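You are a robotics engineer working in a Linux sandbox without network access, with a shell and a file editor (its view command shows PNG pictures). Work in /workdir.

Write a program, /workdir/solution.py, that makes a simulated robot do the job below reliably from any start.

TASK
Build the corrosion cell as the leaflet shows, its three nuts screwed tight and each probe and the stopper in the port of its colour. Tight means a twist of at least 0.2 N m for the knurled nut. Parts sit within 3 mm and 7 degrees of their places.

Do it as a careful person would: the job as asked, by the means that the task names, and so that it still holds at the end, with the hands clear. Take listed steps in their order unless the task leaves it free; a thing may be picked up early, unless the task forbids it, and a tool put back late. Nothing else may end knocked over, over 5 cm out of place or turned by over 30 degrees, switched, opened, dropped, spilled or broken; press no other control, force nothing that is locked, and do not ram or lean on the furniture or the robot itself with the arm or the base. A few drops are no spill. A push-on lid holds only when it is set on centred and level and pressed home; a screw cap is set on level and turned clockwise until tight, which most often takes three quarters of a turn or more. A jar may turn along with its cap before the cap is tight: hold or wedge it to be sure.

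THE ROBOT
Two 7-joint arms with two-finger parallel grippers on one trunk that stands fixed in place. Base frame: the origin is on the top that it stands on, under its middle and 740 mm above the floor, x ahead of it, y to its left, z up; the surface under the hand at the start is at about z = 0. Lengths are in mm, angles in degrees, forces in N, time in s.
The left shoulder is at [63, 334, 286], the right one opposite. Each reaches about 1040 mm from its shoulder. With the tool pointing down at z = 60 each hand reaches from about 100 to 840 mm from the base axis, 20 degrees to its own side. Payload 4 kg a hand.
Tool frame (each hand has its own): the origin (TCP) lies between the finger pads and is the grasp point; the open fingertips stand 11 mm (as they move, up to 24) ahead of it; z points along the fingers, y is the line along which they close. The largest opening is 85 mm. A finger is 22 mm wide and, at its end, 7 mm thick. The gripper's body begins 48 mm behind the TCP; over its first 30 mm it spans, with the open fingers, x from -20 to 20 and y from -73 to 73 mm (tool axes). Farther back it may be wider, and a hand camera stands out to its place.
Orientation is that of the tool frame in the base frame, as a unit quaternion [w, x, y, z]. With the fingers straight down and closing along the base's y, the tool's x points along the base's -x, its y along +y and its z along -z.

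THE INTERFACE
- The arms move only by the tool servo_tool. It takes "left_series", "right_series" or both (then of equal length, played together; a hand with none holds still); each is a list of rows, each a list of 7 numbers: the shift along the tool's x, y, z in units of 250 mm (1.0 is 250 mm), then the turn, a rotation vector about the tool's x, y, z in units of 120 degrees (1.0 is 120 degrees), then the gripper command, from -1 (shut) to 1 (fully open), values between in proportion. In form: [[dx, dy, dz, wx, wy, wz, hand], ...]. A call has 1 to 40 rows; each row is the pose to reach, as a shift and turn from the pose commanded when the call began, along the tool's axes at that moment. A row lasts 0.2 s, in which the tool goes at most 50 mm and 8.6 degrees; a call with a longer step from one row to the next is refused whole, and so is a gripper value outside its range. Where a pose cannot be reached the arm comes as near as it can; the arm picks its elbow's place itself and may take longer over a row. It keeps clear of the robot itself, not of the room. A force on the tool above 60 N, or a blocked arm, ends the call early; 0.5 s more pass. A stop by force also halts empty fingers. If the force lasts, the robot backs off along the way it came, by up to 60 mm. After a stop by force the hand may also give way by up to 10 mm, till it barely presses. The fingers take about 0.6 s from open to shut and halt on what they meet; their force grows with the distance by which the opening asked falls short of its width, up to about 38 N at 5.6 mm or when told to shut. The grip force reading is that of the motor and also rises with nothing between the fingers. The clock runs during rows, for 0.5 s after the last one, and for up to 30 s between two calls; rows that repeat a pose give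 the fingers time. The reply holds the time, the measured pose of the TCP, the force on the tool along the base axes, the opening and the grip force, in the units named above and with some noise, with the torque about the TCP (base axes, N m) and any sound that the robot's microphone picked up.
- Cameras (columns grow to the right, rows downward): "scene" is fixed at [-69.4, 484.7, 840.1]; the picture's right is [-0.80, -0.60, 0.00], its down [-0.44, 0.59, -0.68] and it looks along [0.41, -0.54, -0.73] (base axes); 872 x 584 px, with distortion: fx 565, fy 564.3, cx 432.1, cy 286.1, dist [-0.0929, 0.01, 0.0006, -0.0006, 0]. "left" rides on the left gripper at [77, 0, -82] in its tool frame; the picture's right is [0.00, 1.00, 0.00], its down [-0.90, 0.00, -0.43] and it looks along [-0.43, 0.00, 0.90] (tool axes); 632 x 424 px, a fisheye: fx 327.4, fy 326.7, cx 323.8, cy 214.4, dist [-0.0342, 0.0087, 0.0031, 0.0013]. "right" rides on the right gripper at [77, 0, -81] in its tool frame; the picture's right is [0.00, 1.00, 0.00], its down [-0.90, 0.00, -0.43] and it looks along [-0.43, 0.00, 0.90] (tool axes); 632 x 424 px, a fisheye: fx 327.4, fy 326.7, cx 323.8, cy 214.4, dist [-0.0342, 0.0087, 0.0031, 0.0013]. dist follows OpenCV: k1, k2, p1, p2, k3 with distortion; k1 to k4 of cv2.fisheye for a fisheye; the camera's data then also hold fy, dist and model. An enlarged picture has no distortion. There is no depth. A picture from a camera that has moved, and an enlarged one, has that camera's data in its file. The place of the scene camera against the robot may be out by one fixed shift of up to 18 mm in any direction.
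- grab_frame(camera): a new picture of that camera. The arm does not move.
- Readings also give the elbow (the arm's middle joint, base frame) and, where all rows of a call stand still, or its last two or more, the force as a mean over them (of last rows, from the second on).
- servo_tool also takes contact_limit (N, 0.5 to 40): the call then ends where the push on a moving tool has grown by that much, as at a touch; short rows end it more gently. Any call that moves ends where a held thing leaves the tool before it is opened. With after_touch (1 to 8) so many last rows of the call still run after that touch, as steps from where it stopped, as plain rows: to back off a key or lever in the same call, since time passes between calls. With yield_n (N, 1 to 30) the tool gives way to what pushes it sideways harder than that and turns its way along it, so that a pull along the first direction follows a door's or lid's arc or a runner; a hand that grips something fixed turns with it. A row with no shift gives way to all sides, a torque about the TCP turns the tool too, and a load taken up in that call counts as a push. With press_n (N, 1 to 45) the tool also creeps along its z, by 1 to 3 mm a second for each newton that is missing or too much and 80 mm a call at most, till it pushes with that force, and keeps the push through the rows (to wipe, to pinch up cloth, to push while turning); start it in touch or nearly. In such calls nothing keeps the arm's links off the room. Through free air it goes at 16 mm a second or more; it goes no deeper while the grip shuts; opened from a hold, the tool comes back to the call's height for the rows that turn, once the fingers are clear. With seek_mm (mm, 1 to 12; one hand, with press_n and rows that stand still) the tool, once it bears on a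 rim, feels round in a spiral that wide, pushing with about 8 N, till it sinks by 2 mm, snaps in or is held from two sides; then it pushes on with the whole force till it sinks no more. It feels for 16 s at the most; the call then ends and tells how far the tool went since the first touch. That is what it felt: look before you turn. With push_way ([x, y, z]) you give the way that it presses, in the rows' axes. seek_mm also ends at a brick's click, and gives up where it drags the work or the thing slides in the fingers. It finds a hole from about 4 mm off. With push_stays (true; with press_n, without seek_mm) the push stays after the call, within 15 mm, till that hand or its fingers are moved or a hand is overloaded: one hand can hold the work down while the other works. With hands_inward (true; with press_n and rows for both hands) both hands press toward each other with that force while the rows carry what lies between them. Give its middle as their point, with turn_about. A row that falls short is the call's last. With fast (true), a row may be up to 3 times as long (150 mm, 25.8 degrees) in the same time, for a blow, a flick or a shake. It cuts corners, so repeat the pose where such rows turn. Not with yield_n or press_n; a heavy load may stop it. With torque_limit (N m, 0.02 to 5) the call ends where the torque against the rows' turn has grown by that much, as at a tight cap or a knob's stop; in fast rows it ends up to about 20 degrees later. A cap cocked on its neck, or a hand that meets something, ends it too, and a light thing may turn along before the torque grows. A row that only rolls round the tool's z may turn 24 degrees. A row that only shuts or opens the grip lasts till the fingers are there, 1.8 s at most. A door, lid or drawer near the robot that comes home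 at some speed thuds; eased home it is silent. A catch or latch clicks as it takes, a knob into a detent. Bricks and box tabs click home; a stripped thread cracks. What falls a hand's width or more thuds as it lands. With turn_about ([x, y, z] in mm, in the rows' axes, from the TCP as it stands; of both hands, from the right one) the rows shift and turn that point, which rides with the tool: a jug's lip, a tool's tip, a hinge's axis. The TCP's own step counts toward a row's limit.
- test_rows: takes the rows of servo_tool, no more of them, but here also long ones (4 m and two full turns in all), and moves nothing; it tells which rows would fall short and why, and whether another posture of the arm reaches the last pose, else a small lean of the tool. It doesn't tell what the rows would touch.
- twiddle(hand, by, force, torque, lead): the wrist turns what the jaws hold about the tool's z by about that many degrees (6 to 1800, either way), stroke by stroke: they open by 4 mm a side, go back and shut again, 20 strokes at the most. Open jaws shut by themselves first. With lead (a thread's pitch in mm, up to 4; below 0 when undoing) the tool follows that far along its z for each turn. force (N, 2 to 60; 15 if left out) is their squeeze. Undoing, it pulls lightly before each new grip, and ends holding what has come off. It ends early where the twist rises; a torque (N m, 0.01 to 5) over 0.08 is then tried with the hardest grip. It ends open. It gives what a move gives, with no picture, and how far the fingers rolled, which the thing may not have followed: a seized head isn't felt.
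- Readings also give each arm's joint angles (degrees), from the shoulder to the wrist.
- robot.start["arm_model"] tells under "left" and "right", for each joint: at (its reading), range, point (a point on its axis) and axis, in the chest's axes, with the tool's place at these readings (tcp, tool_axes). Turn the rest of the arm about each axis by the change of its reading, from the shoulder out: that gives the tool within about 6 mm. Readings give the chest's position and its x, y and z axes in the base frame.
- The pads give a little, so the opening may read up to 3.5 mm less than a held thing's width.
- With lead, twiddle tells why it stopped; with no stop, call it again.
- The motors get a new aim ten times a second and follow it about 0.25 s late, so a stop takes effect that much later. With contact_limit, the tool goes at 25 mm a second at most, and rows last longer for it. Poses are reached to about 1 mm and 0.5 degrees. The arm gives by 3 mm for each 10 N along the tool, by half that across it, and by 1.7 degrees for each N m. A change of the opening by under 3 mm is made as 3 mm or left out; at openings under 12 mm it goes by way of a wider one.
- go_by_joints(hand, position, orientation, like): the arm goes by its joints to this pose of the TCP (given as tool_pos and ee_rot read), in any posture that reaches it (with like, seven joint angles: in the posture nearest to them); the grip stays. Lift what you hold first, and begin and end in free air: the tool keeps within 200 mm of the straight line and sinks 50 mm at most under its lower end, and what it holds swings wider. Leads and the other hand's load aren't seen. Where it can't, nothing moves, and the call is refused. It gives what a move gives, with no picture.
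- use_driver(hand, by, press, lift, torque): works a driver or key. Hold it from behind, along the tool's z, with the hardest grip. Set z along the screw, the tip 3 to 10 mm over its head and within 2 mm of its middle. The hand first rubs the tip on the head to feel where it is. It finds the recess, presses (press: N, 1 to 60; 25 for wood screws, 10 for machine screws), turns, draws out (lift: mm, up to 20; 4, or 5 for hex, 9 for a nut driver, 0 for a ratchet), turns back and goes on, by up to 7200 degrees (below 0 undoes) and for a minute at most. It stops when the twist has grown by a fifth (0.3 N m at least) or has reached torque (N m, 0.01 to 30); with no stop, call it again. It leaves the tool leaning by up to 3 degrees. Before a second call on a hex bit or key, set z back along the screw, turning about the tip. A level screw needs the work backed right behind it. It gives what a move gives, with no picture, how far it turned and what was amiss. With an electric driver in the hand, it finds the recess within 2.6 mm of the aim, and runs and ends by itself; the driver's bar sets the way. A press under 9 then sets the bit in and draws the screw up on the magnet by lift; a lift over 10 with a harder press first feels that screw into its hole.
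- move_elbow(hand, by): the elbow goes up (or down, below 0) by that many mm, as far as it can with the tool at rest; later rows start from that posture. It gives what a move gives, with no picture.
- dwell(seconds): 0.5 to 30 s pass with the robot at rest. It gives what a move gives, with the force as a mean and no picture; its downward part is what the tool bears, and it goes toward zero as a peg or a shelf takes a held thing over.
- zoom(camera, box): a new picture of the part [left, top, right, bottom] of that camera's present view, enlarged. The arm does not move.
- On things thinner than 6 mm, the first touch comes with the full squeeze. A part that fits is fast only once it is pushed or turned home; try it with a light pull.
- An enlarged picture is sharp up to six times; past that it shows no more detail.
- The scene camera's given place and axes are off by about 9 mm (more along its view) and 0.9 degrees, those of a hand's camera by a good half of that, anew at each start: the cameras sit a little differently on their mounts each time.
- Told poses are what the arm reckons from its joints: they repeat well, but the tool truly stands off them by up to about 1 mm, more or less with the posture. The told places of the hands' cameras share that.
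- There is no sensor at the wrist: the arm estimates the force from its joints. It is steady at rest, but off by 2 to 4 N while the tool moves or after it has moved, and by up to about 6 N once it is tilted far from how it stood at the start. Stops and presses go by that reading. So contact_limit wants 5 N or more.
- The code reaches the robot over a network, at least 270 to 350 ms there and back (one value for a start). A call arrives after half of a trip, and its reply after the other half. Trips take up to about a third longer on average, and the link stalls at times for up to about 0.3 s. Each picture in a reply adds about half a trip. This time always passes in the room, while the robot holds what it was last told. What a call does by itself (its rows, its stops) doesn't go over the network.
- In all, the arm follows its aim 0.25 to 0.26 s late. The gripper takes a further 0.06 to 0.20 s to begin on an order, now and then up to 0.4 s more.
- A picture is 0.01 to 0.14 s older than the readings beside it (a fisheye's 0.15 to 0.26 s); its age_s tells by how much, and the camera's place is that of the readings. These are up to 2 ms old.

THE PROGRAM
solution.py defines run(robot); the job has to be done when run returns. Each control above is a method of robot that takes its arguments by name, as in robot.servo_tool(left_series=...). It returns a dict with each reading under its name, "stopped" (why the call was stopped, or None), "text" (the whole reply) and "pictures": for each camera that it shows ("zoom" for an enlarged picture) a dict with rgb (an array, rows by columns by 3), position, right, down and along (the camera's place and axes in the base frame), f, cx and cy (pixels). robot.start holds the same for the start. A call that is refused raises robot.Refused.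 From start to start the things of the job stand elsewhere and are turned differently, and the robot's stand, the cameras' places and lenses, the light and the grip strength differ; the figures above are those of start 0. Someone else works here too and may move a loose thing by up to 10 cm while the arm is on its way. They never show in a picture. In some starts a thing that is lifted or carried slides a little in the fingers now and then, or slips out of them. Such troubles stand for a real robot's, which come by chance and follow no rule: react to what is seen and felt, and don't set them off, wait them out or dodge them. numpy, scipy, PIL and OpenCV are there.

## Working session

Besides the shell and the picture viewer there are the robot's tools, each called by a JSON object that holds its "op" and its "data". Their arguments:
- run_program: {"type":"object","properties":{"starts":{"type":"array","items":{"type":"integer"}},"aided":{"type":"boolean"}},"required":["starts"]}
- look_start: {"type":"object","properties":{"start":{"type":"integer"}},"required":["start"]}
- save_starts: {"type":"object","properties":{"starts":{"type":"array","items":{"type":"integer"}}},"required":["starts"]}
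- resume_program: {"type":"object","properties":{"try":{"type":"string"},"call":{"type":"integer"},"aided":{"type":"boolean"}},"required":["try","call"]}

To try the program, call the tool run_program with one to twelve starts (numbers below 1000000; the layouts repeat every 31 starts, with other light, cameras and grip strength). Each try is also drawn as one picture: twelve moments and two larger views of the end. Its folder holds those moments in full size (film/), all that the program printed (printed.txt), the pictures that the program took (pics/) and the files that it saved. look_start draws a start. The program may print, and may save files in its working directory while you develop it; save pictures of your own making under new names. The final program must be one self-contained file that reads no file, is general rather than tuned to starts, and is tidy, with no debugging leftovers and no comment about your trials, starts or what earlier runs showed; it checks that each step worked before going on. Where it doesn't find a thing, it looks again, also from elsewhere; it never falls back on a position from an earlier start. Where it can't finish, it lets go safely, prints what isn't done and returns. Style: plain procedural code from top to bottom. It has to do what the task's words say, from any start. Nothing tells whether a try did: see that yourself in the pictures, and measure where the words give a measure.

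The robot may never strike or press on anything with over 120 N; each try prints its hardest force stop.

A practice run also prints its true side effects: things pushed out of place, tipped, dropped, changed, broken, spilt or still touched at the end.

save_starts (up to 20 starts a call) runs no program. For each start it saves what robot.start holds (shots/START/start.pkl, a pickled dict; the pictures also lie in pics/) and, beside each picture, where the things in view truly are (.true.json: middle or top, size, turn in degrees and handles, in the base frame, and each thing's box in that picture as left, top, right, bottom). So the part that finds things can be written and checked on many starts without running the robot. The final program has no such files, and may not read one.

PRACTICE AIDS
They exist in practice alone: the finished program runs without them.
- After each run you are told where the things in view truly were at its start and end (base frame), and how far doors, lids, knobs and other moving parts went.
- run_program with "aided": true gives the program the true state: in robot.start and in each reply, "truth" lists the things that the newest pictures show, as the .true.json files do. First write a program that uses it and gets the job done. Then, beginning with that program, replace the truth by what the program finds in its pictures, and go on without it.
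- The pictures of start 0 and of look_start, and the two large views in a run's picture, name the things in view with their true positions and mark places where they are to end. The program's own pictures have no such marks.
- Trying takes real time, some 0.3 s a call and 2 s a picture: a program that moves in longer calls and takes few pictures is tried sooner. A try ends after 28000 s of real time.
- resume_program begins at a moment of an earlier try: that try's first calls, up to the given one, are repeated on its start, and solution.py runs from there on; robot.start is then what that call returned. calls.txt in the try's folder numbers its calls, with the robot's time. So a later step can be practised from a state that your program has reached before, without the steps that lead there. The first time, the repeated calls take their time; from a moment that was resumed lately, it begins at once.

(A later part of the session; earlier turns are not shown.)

View /workdir/dev/sheet_394.png

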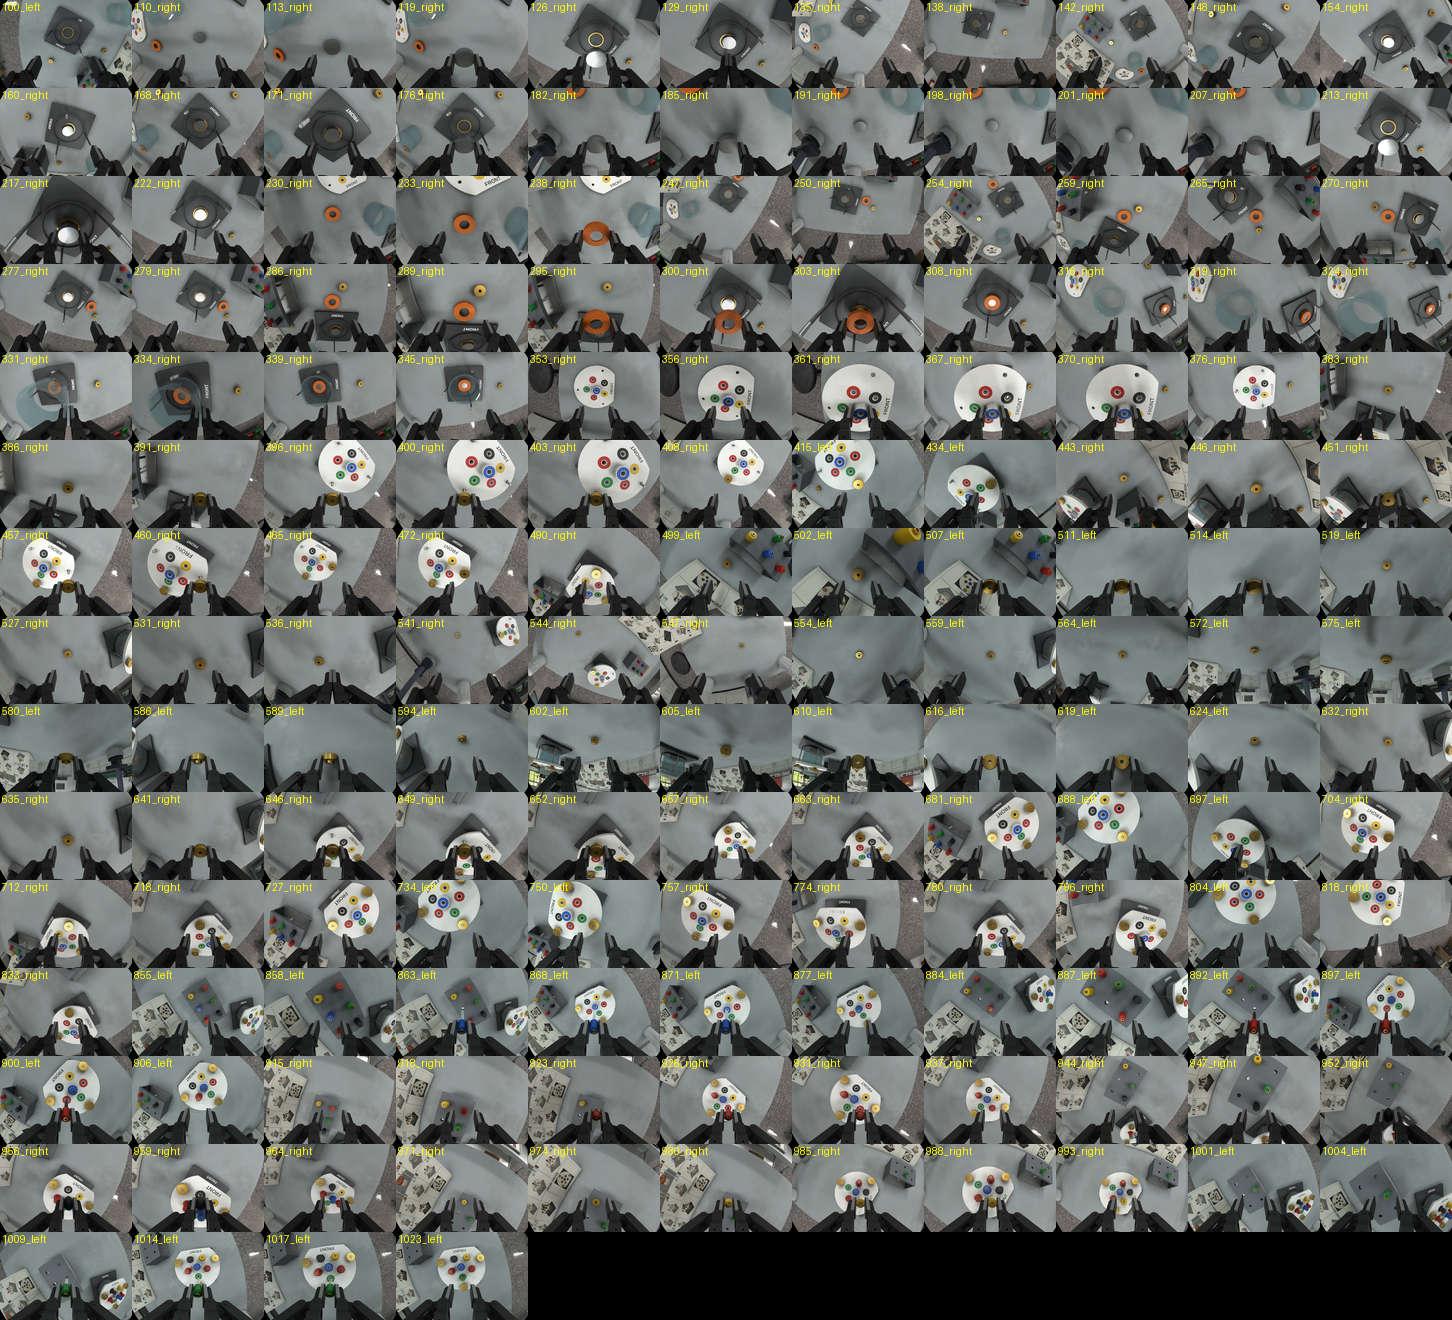

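View /workdir/dev/sheet_395.png

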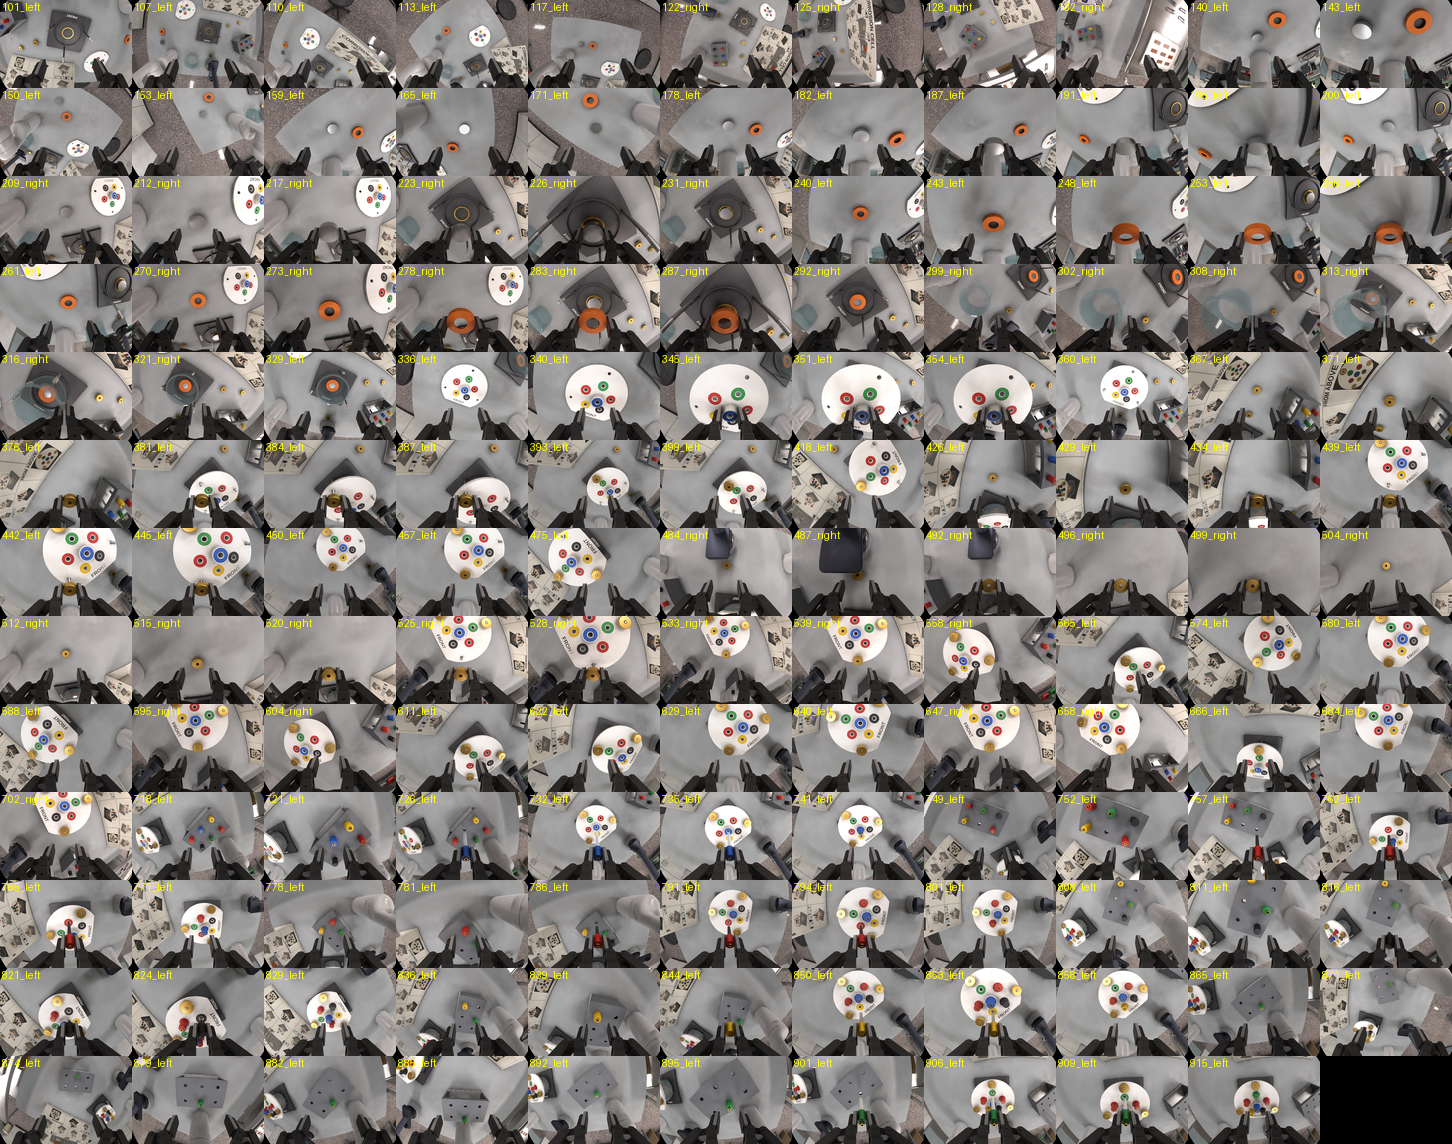

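View /workdir/dev/sheet_402.png

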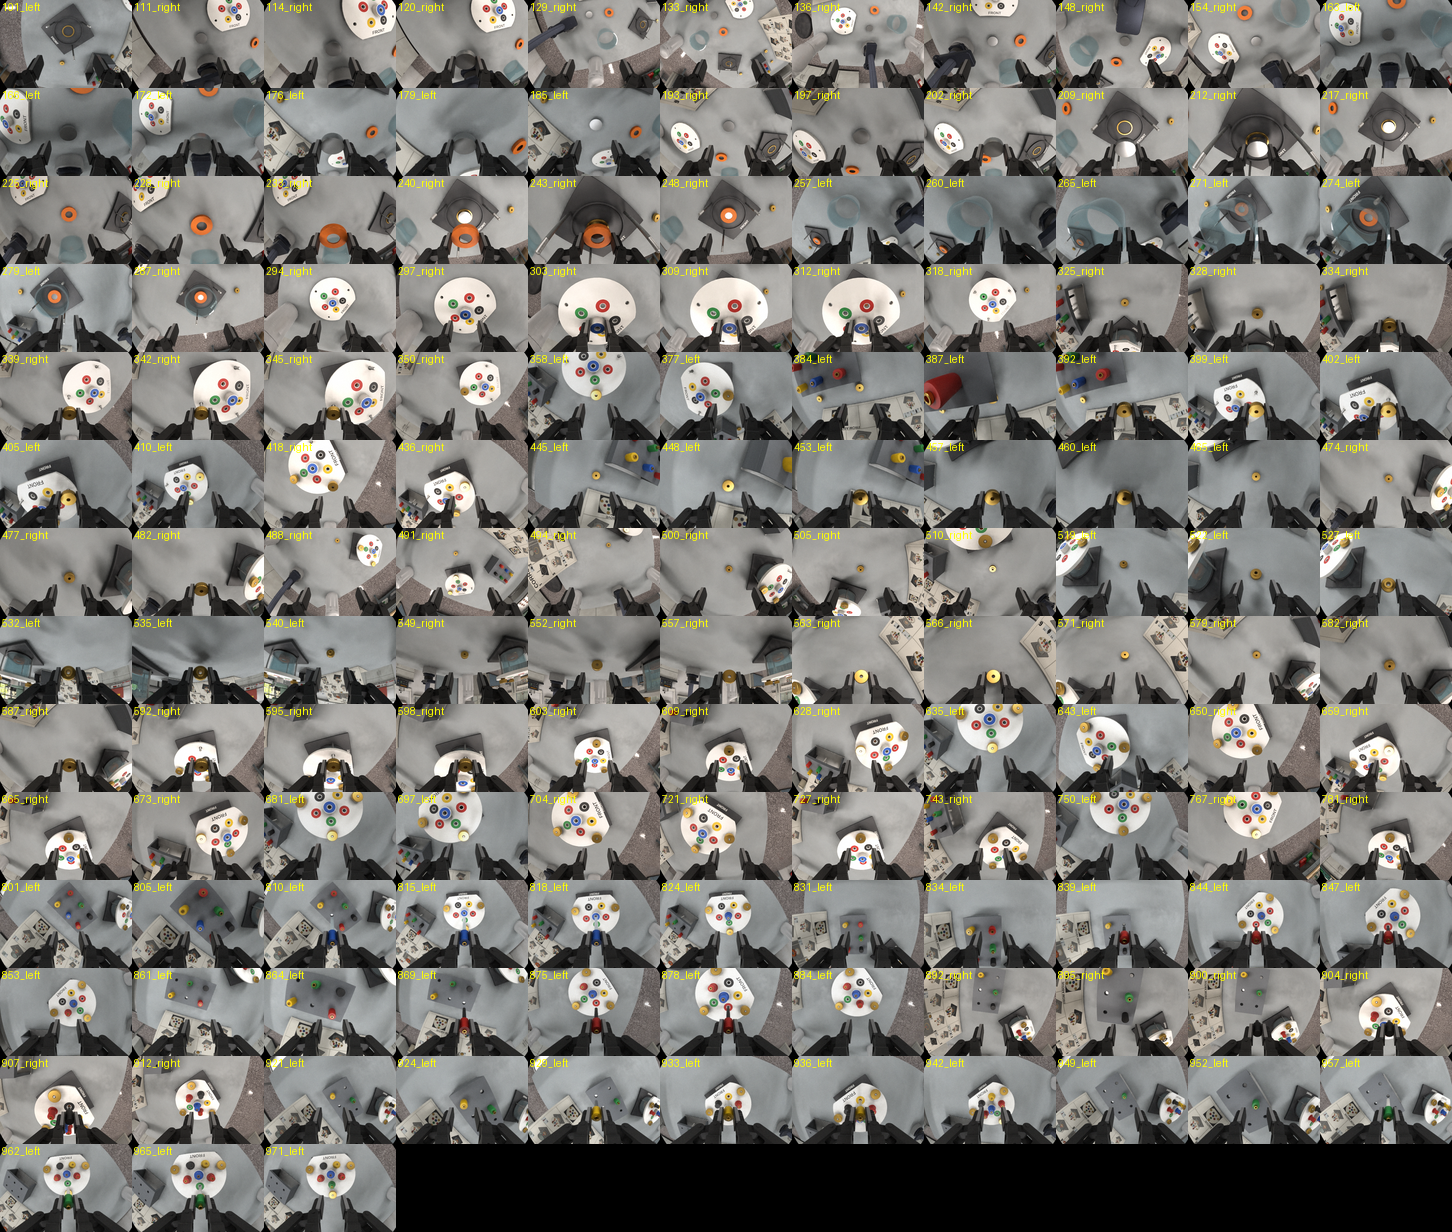

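View /workdir/dev/sheet_378.png

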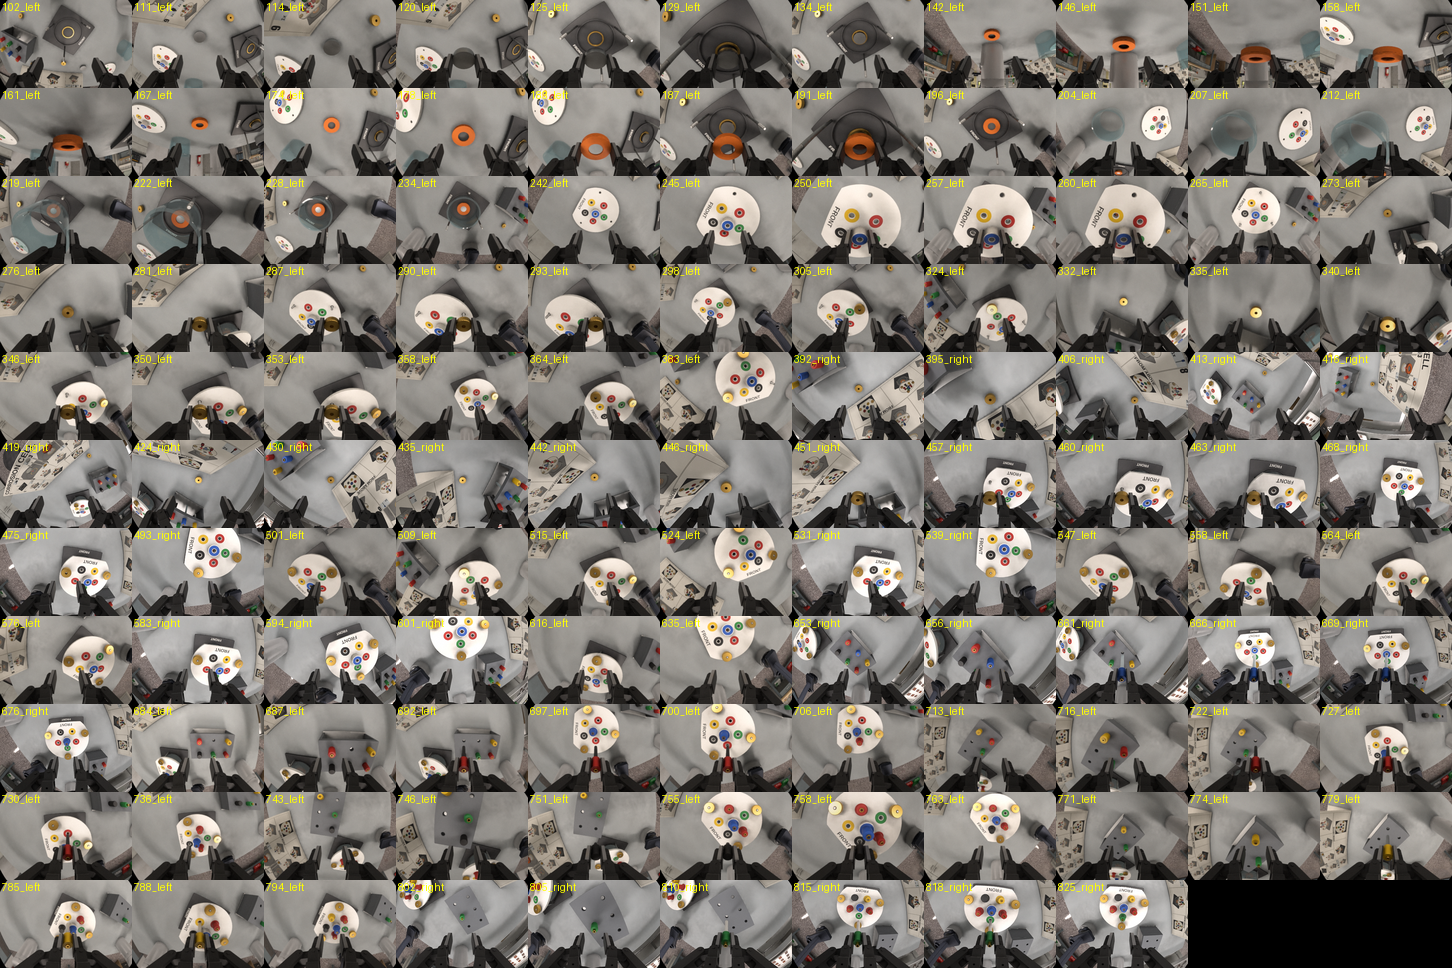

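View /workdir/dev/sheet_381.png

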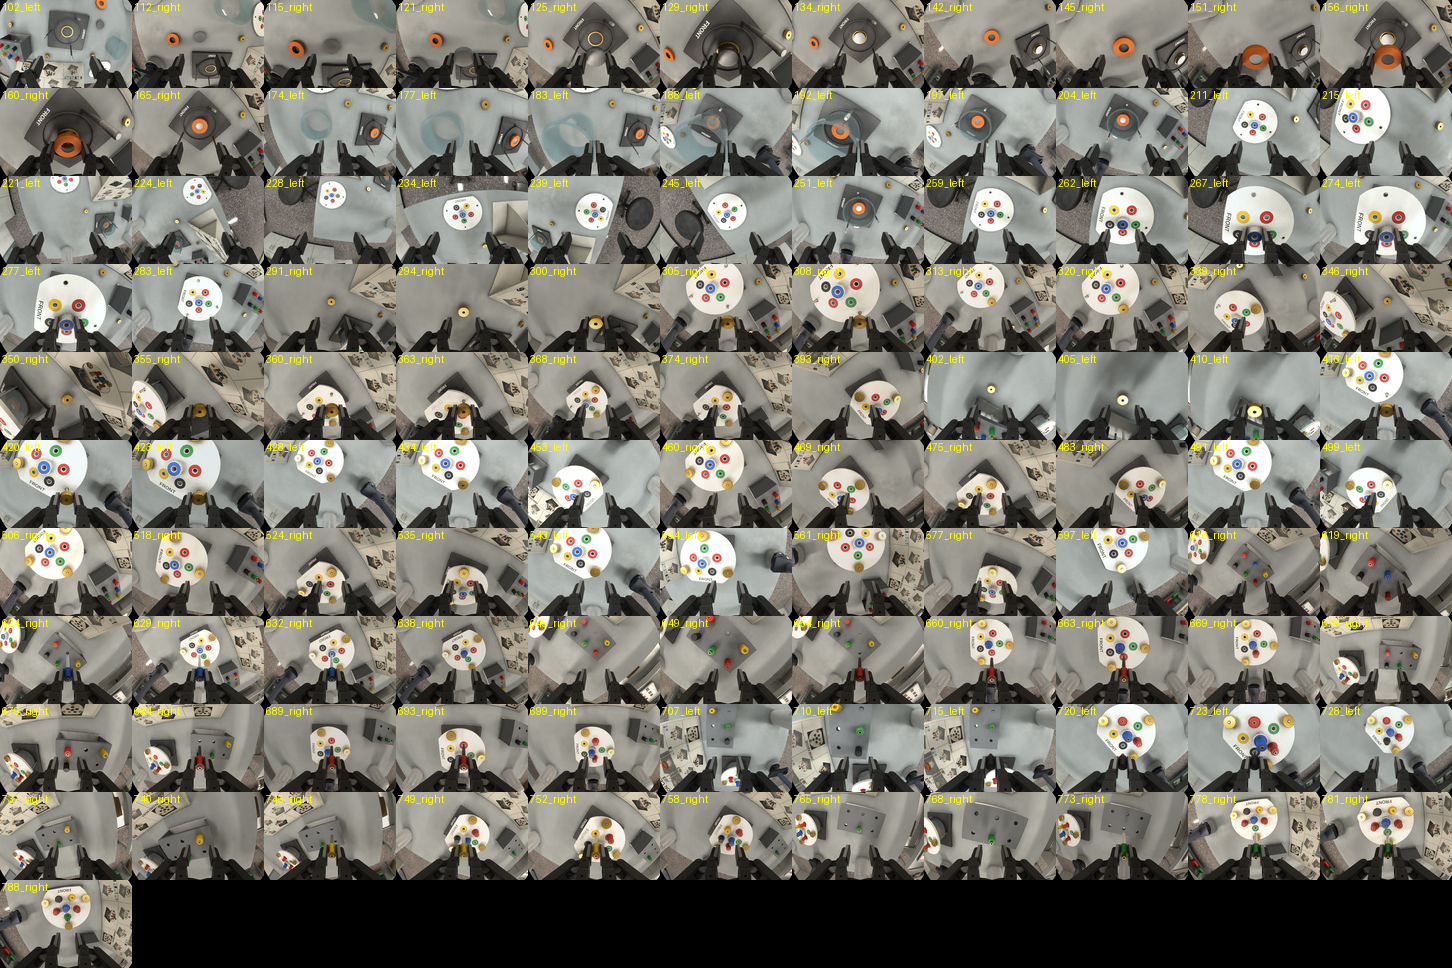

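View /workdir/dev/sheet_384.png

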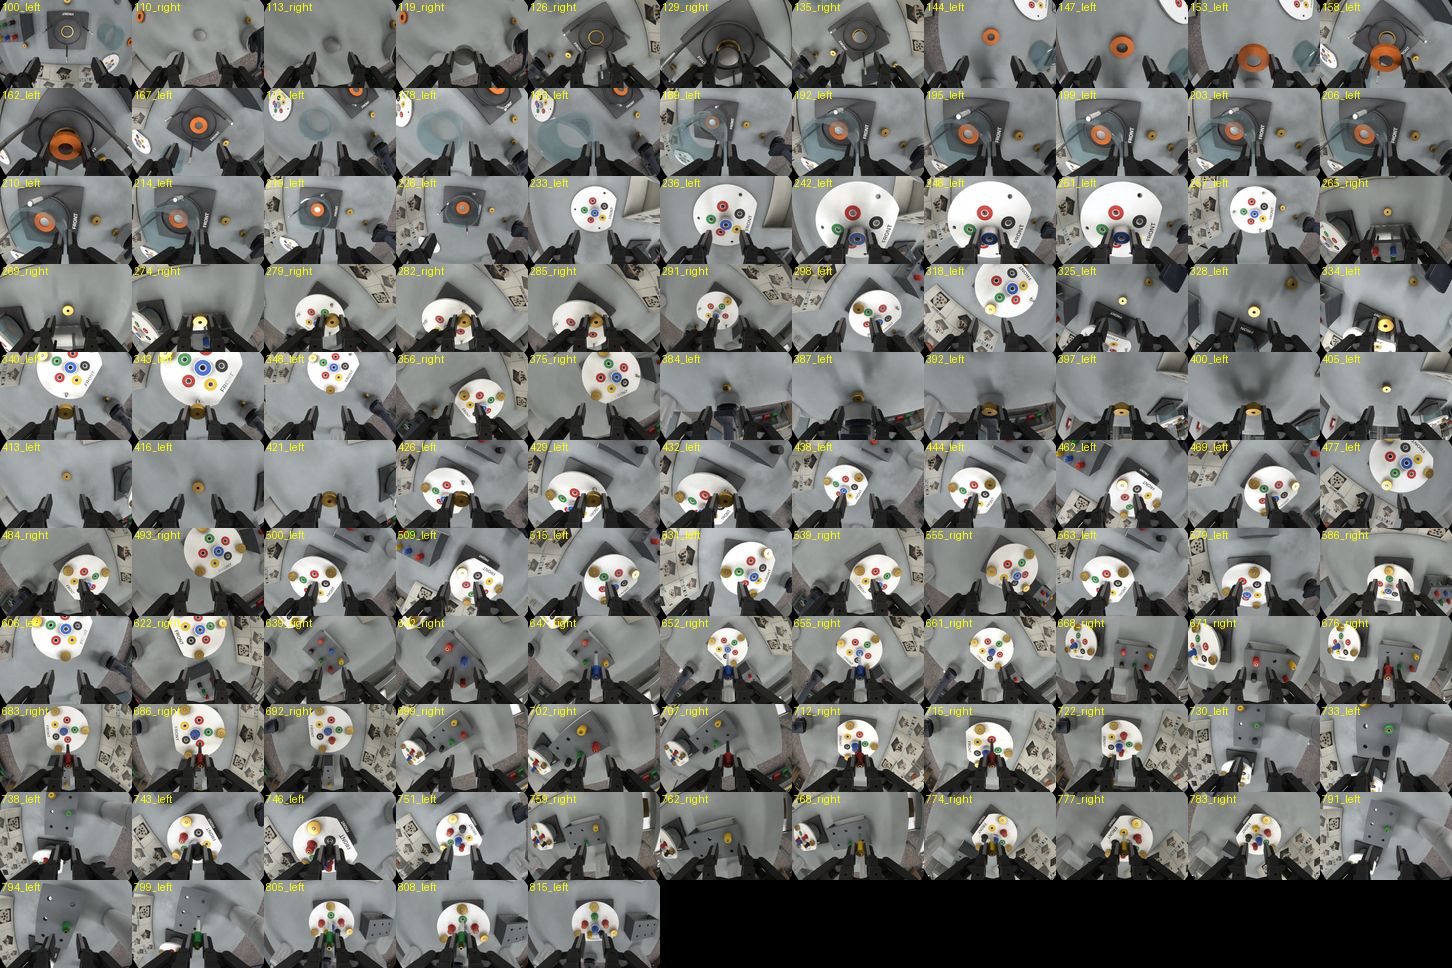

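View /workdir/dev/sheet_387.png

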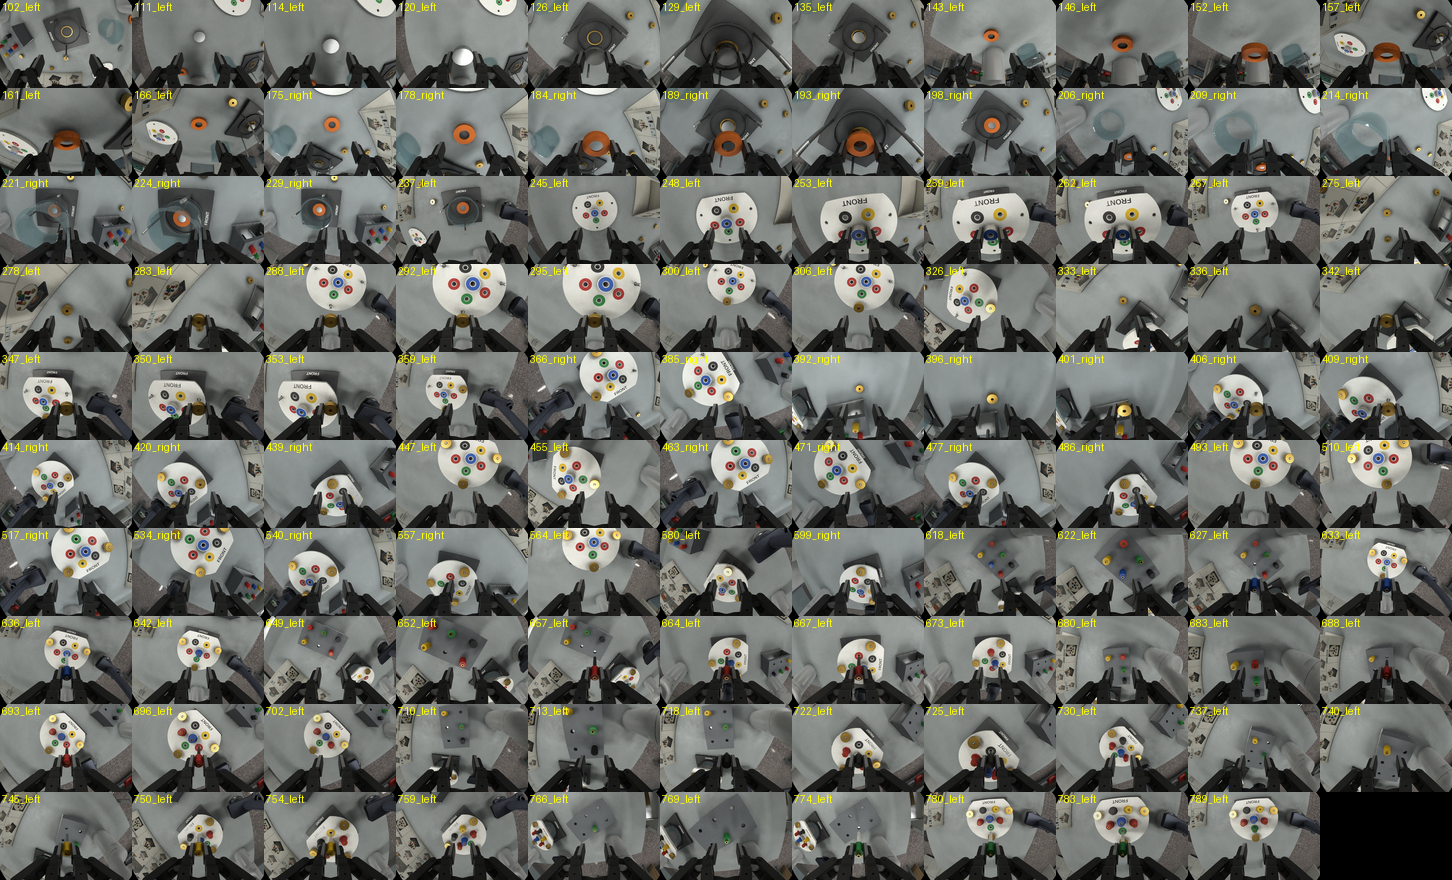

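View /workdir/dev/sheet_390.png

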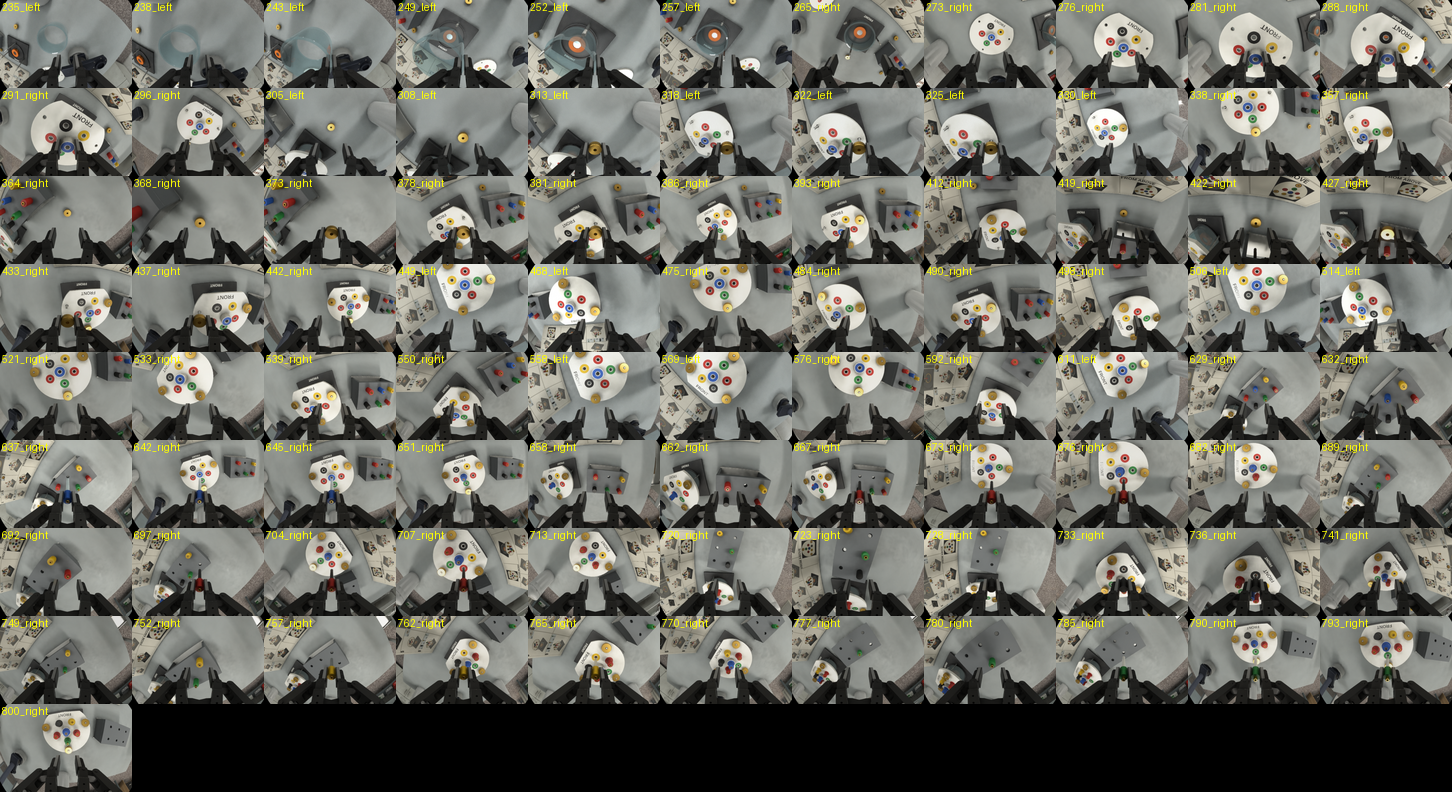

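View /workdir/dev/sheet_397.png

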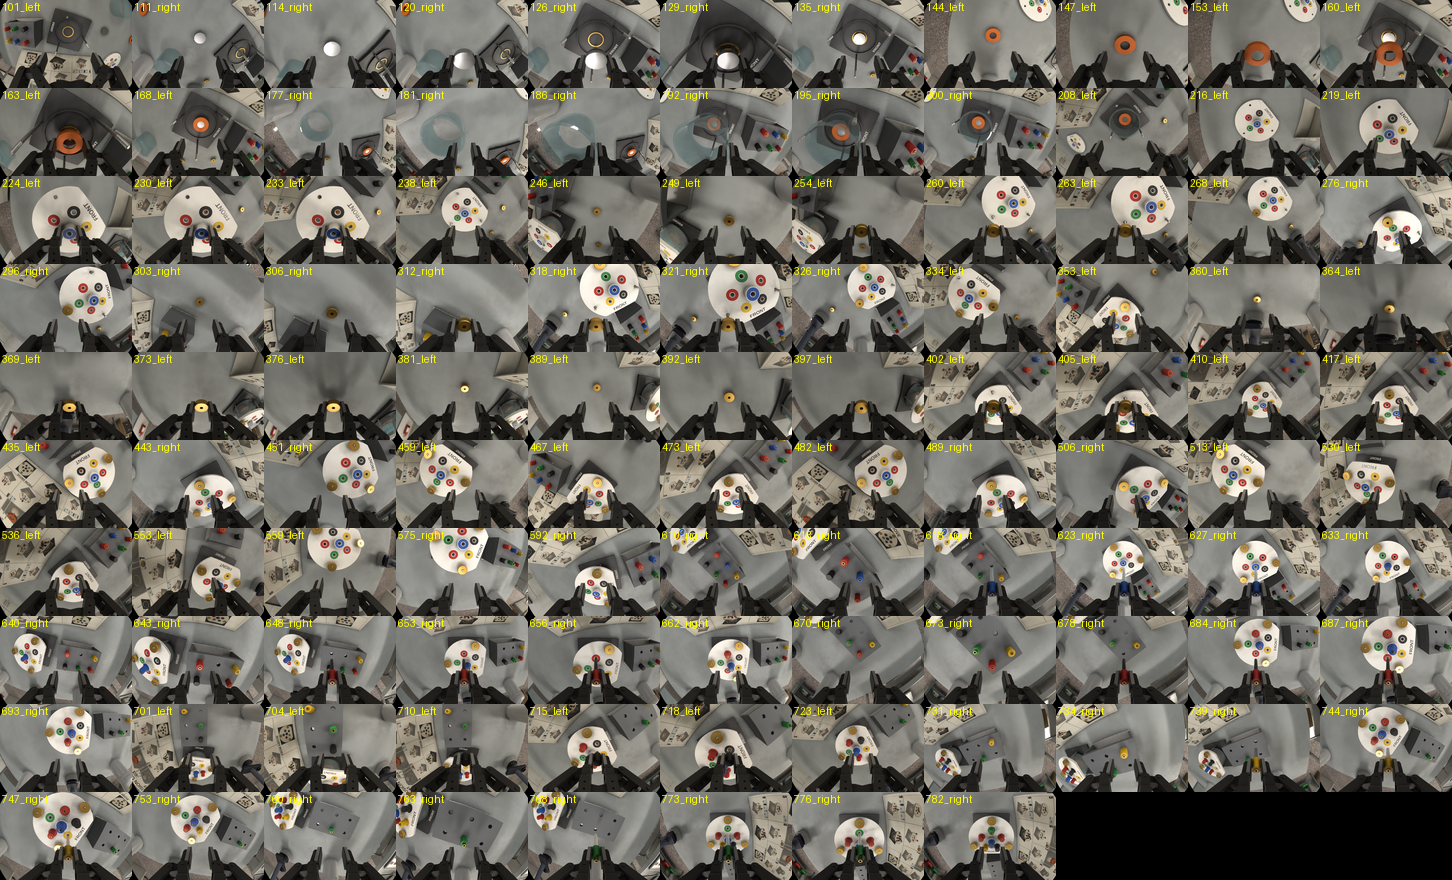

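View /workdir/dev/sheet_400.png

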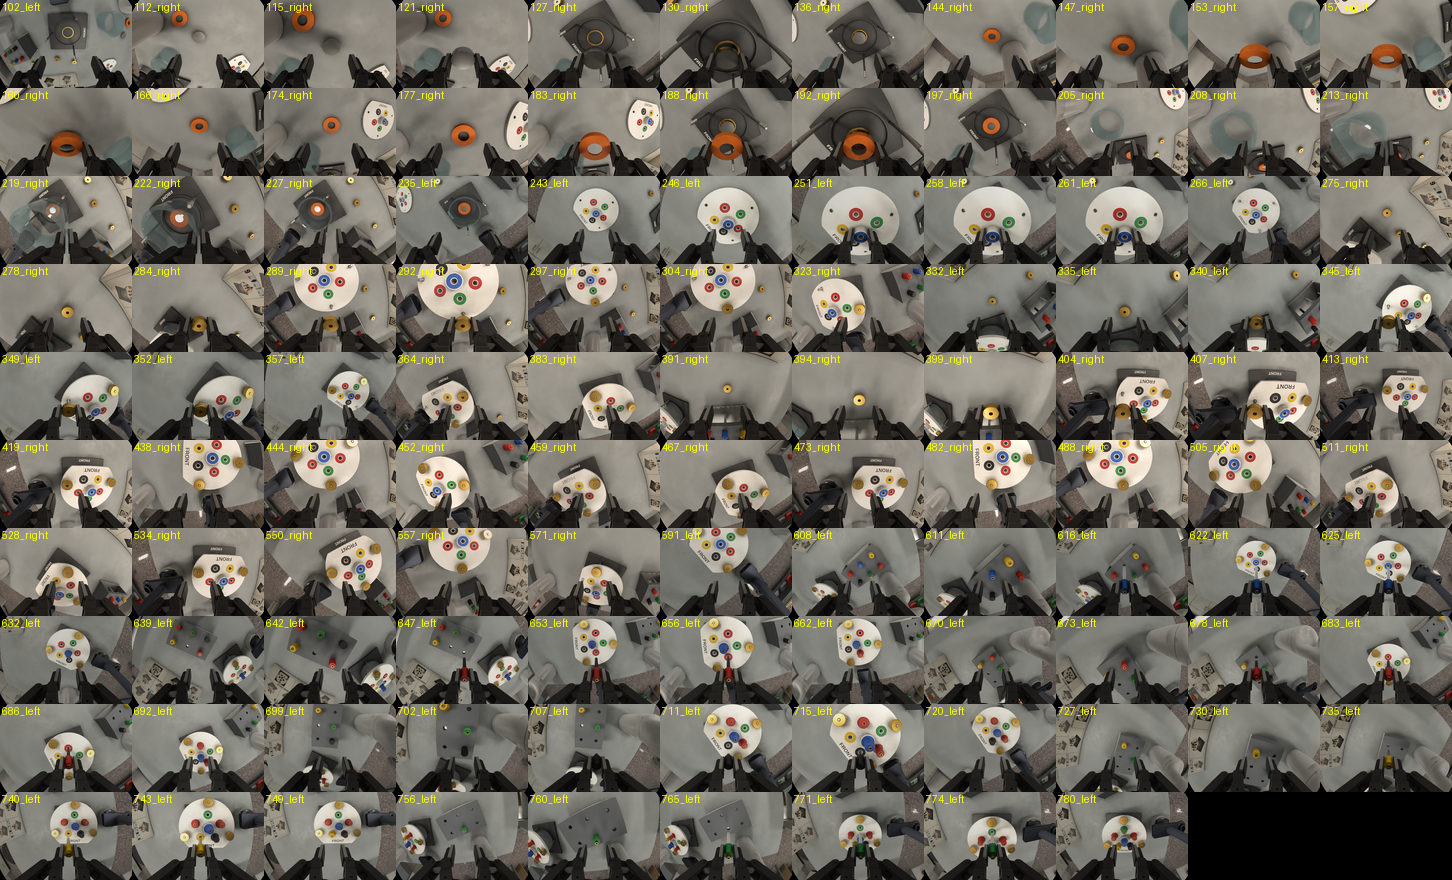

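```bash
cd /workdir && cmp solution.py runs/057_start402/solution.py && echo "solution.py is the one that was run" && grep -n "^import\|^from" solution.py && grep -n -i "print(\|truth\|debug\|TODO" solution.py
```

```text
solution.py is the one that was run
7:import itertools
8:import math
9:from types import SimpleNamespace
11:import cv2
12:import numpy as np
13:from scipy import ndimage
14:from scipy.optimize import least_squares
15:from scipy.spatial import ConvexHull
16:from scipy.spatial.transform import Rotation
1918:        print(f"Turned home, but not felt to be tight: {', '.join(loose)}.")
1954:        print(f"Stopped: {trouble}. Not done: {', '.join(to_do)}.")
```

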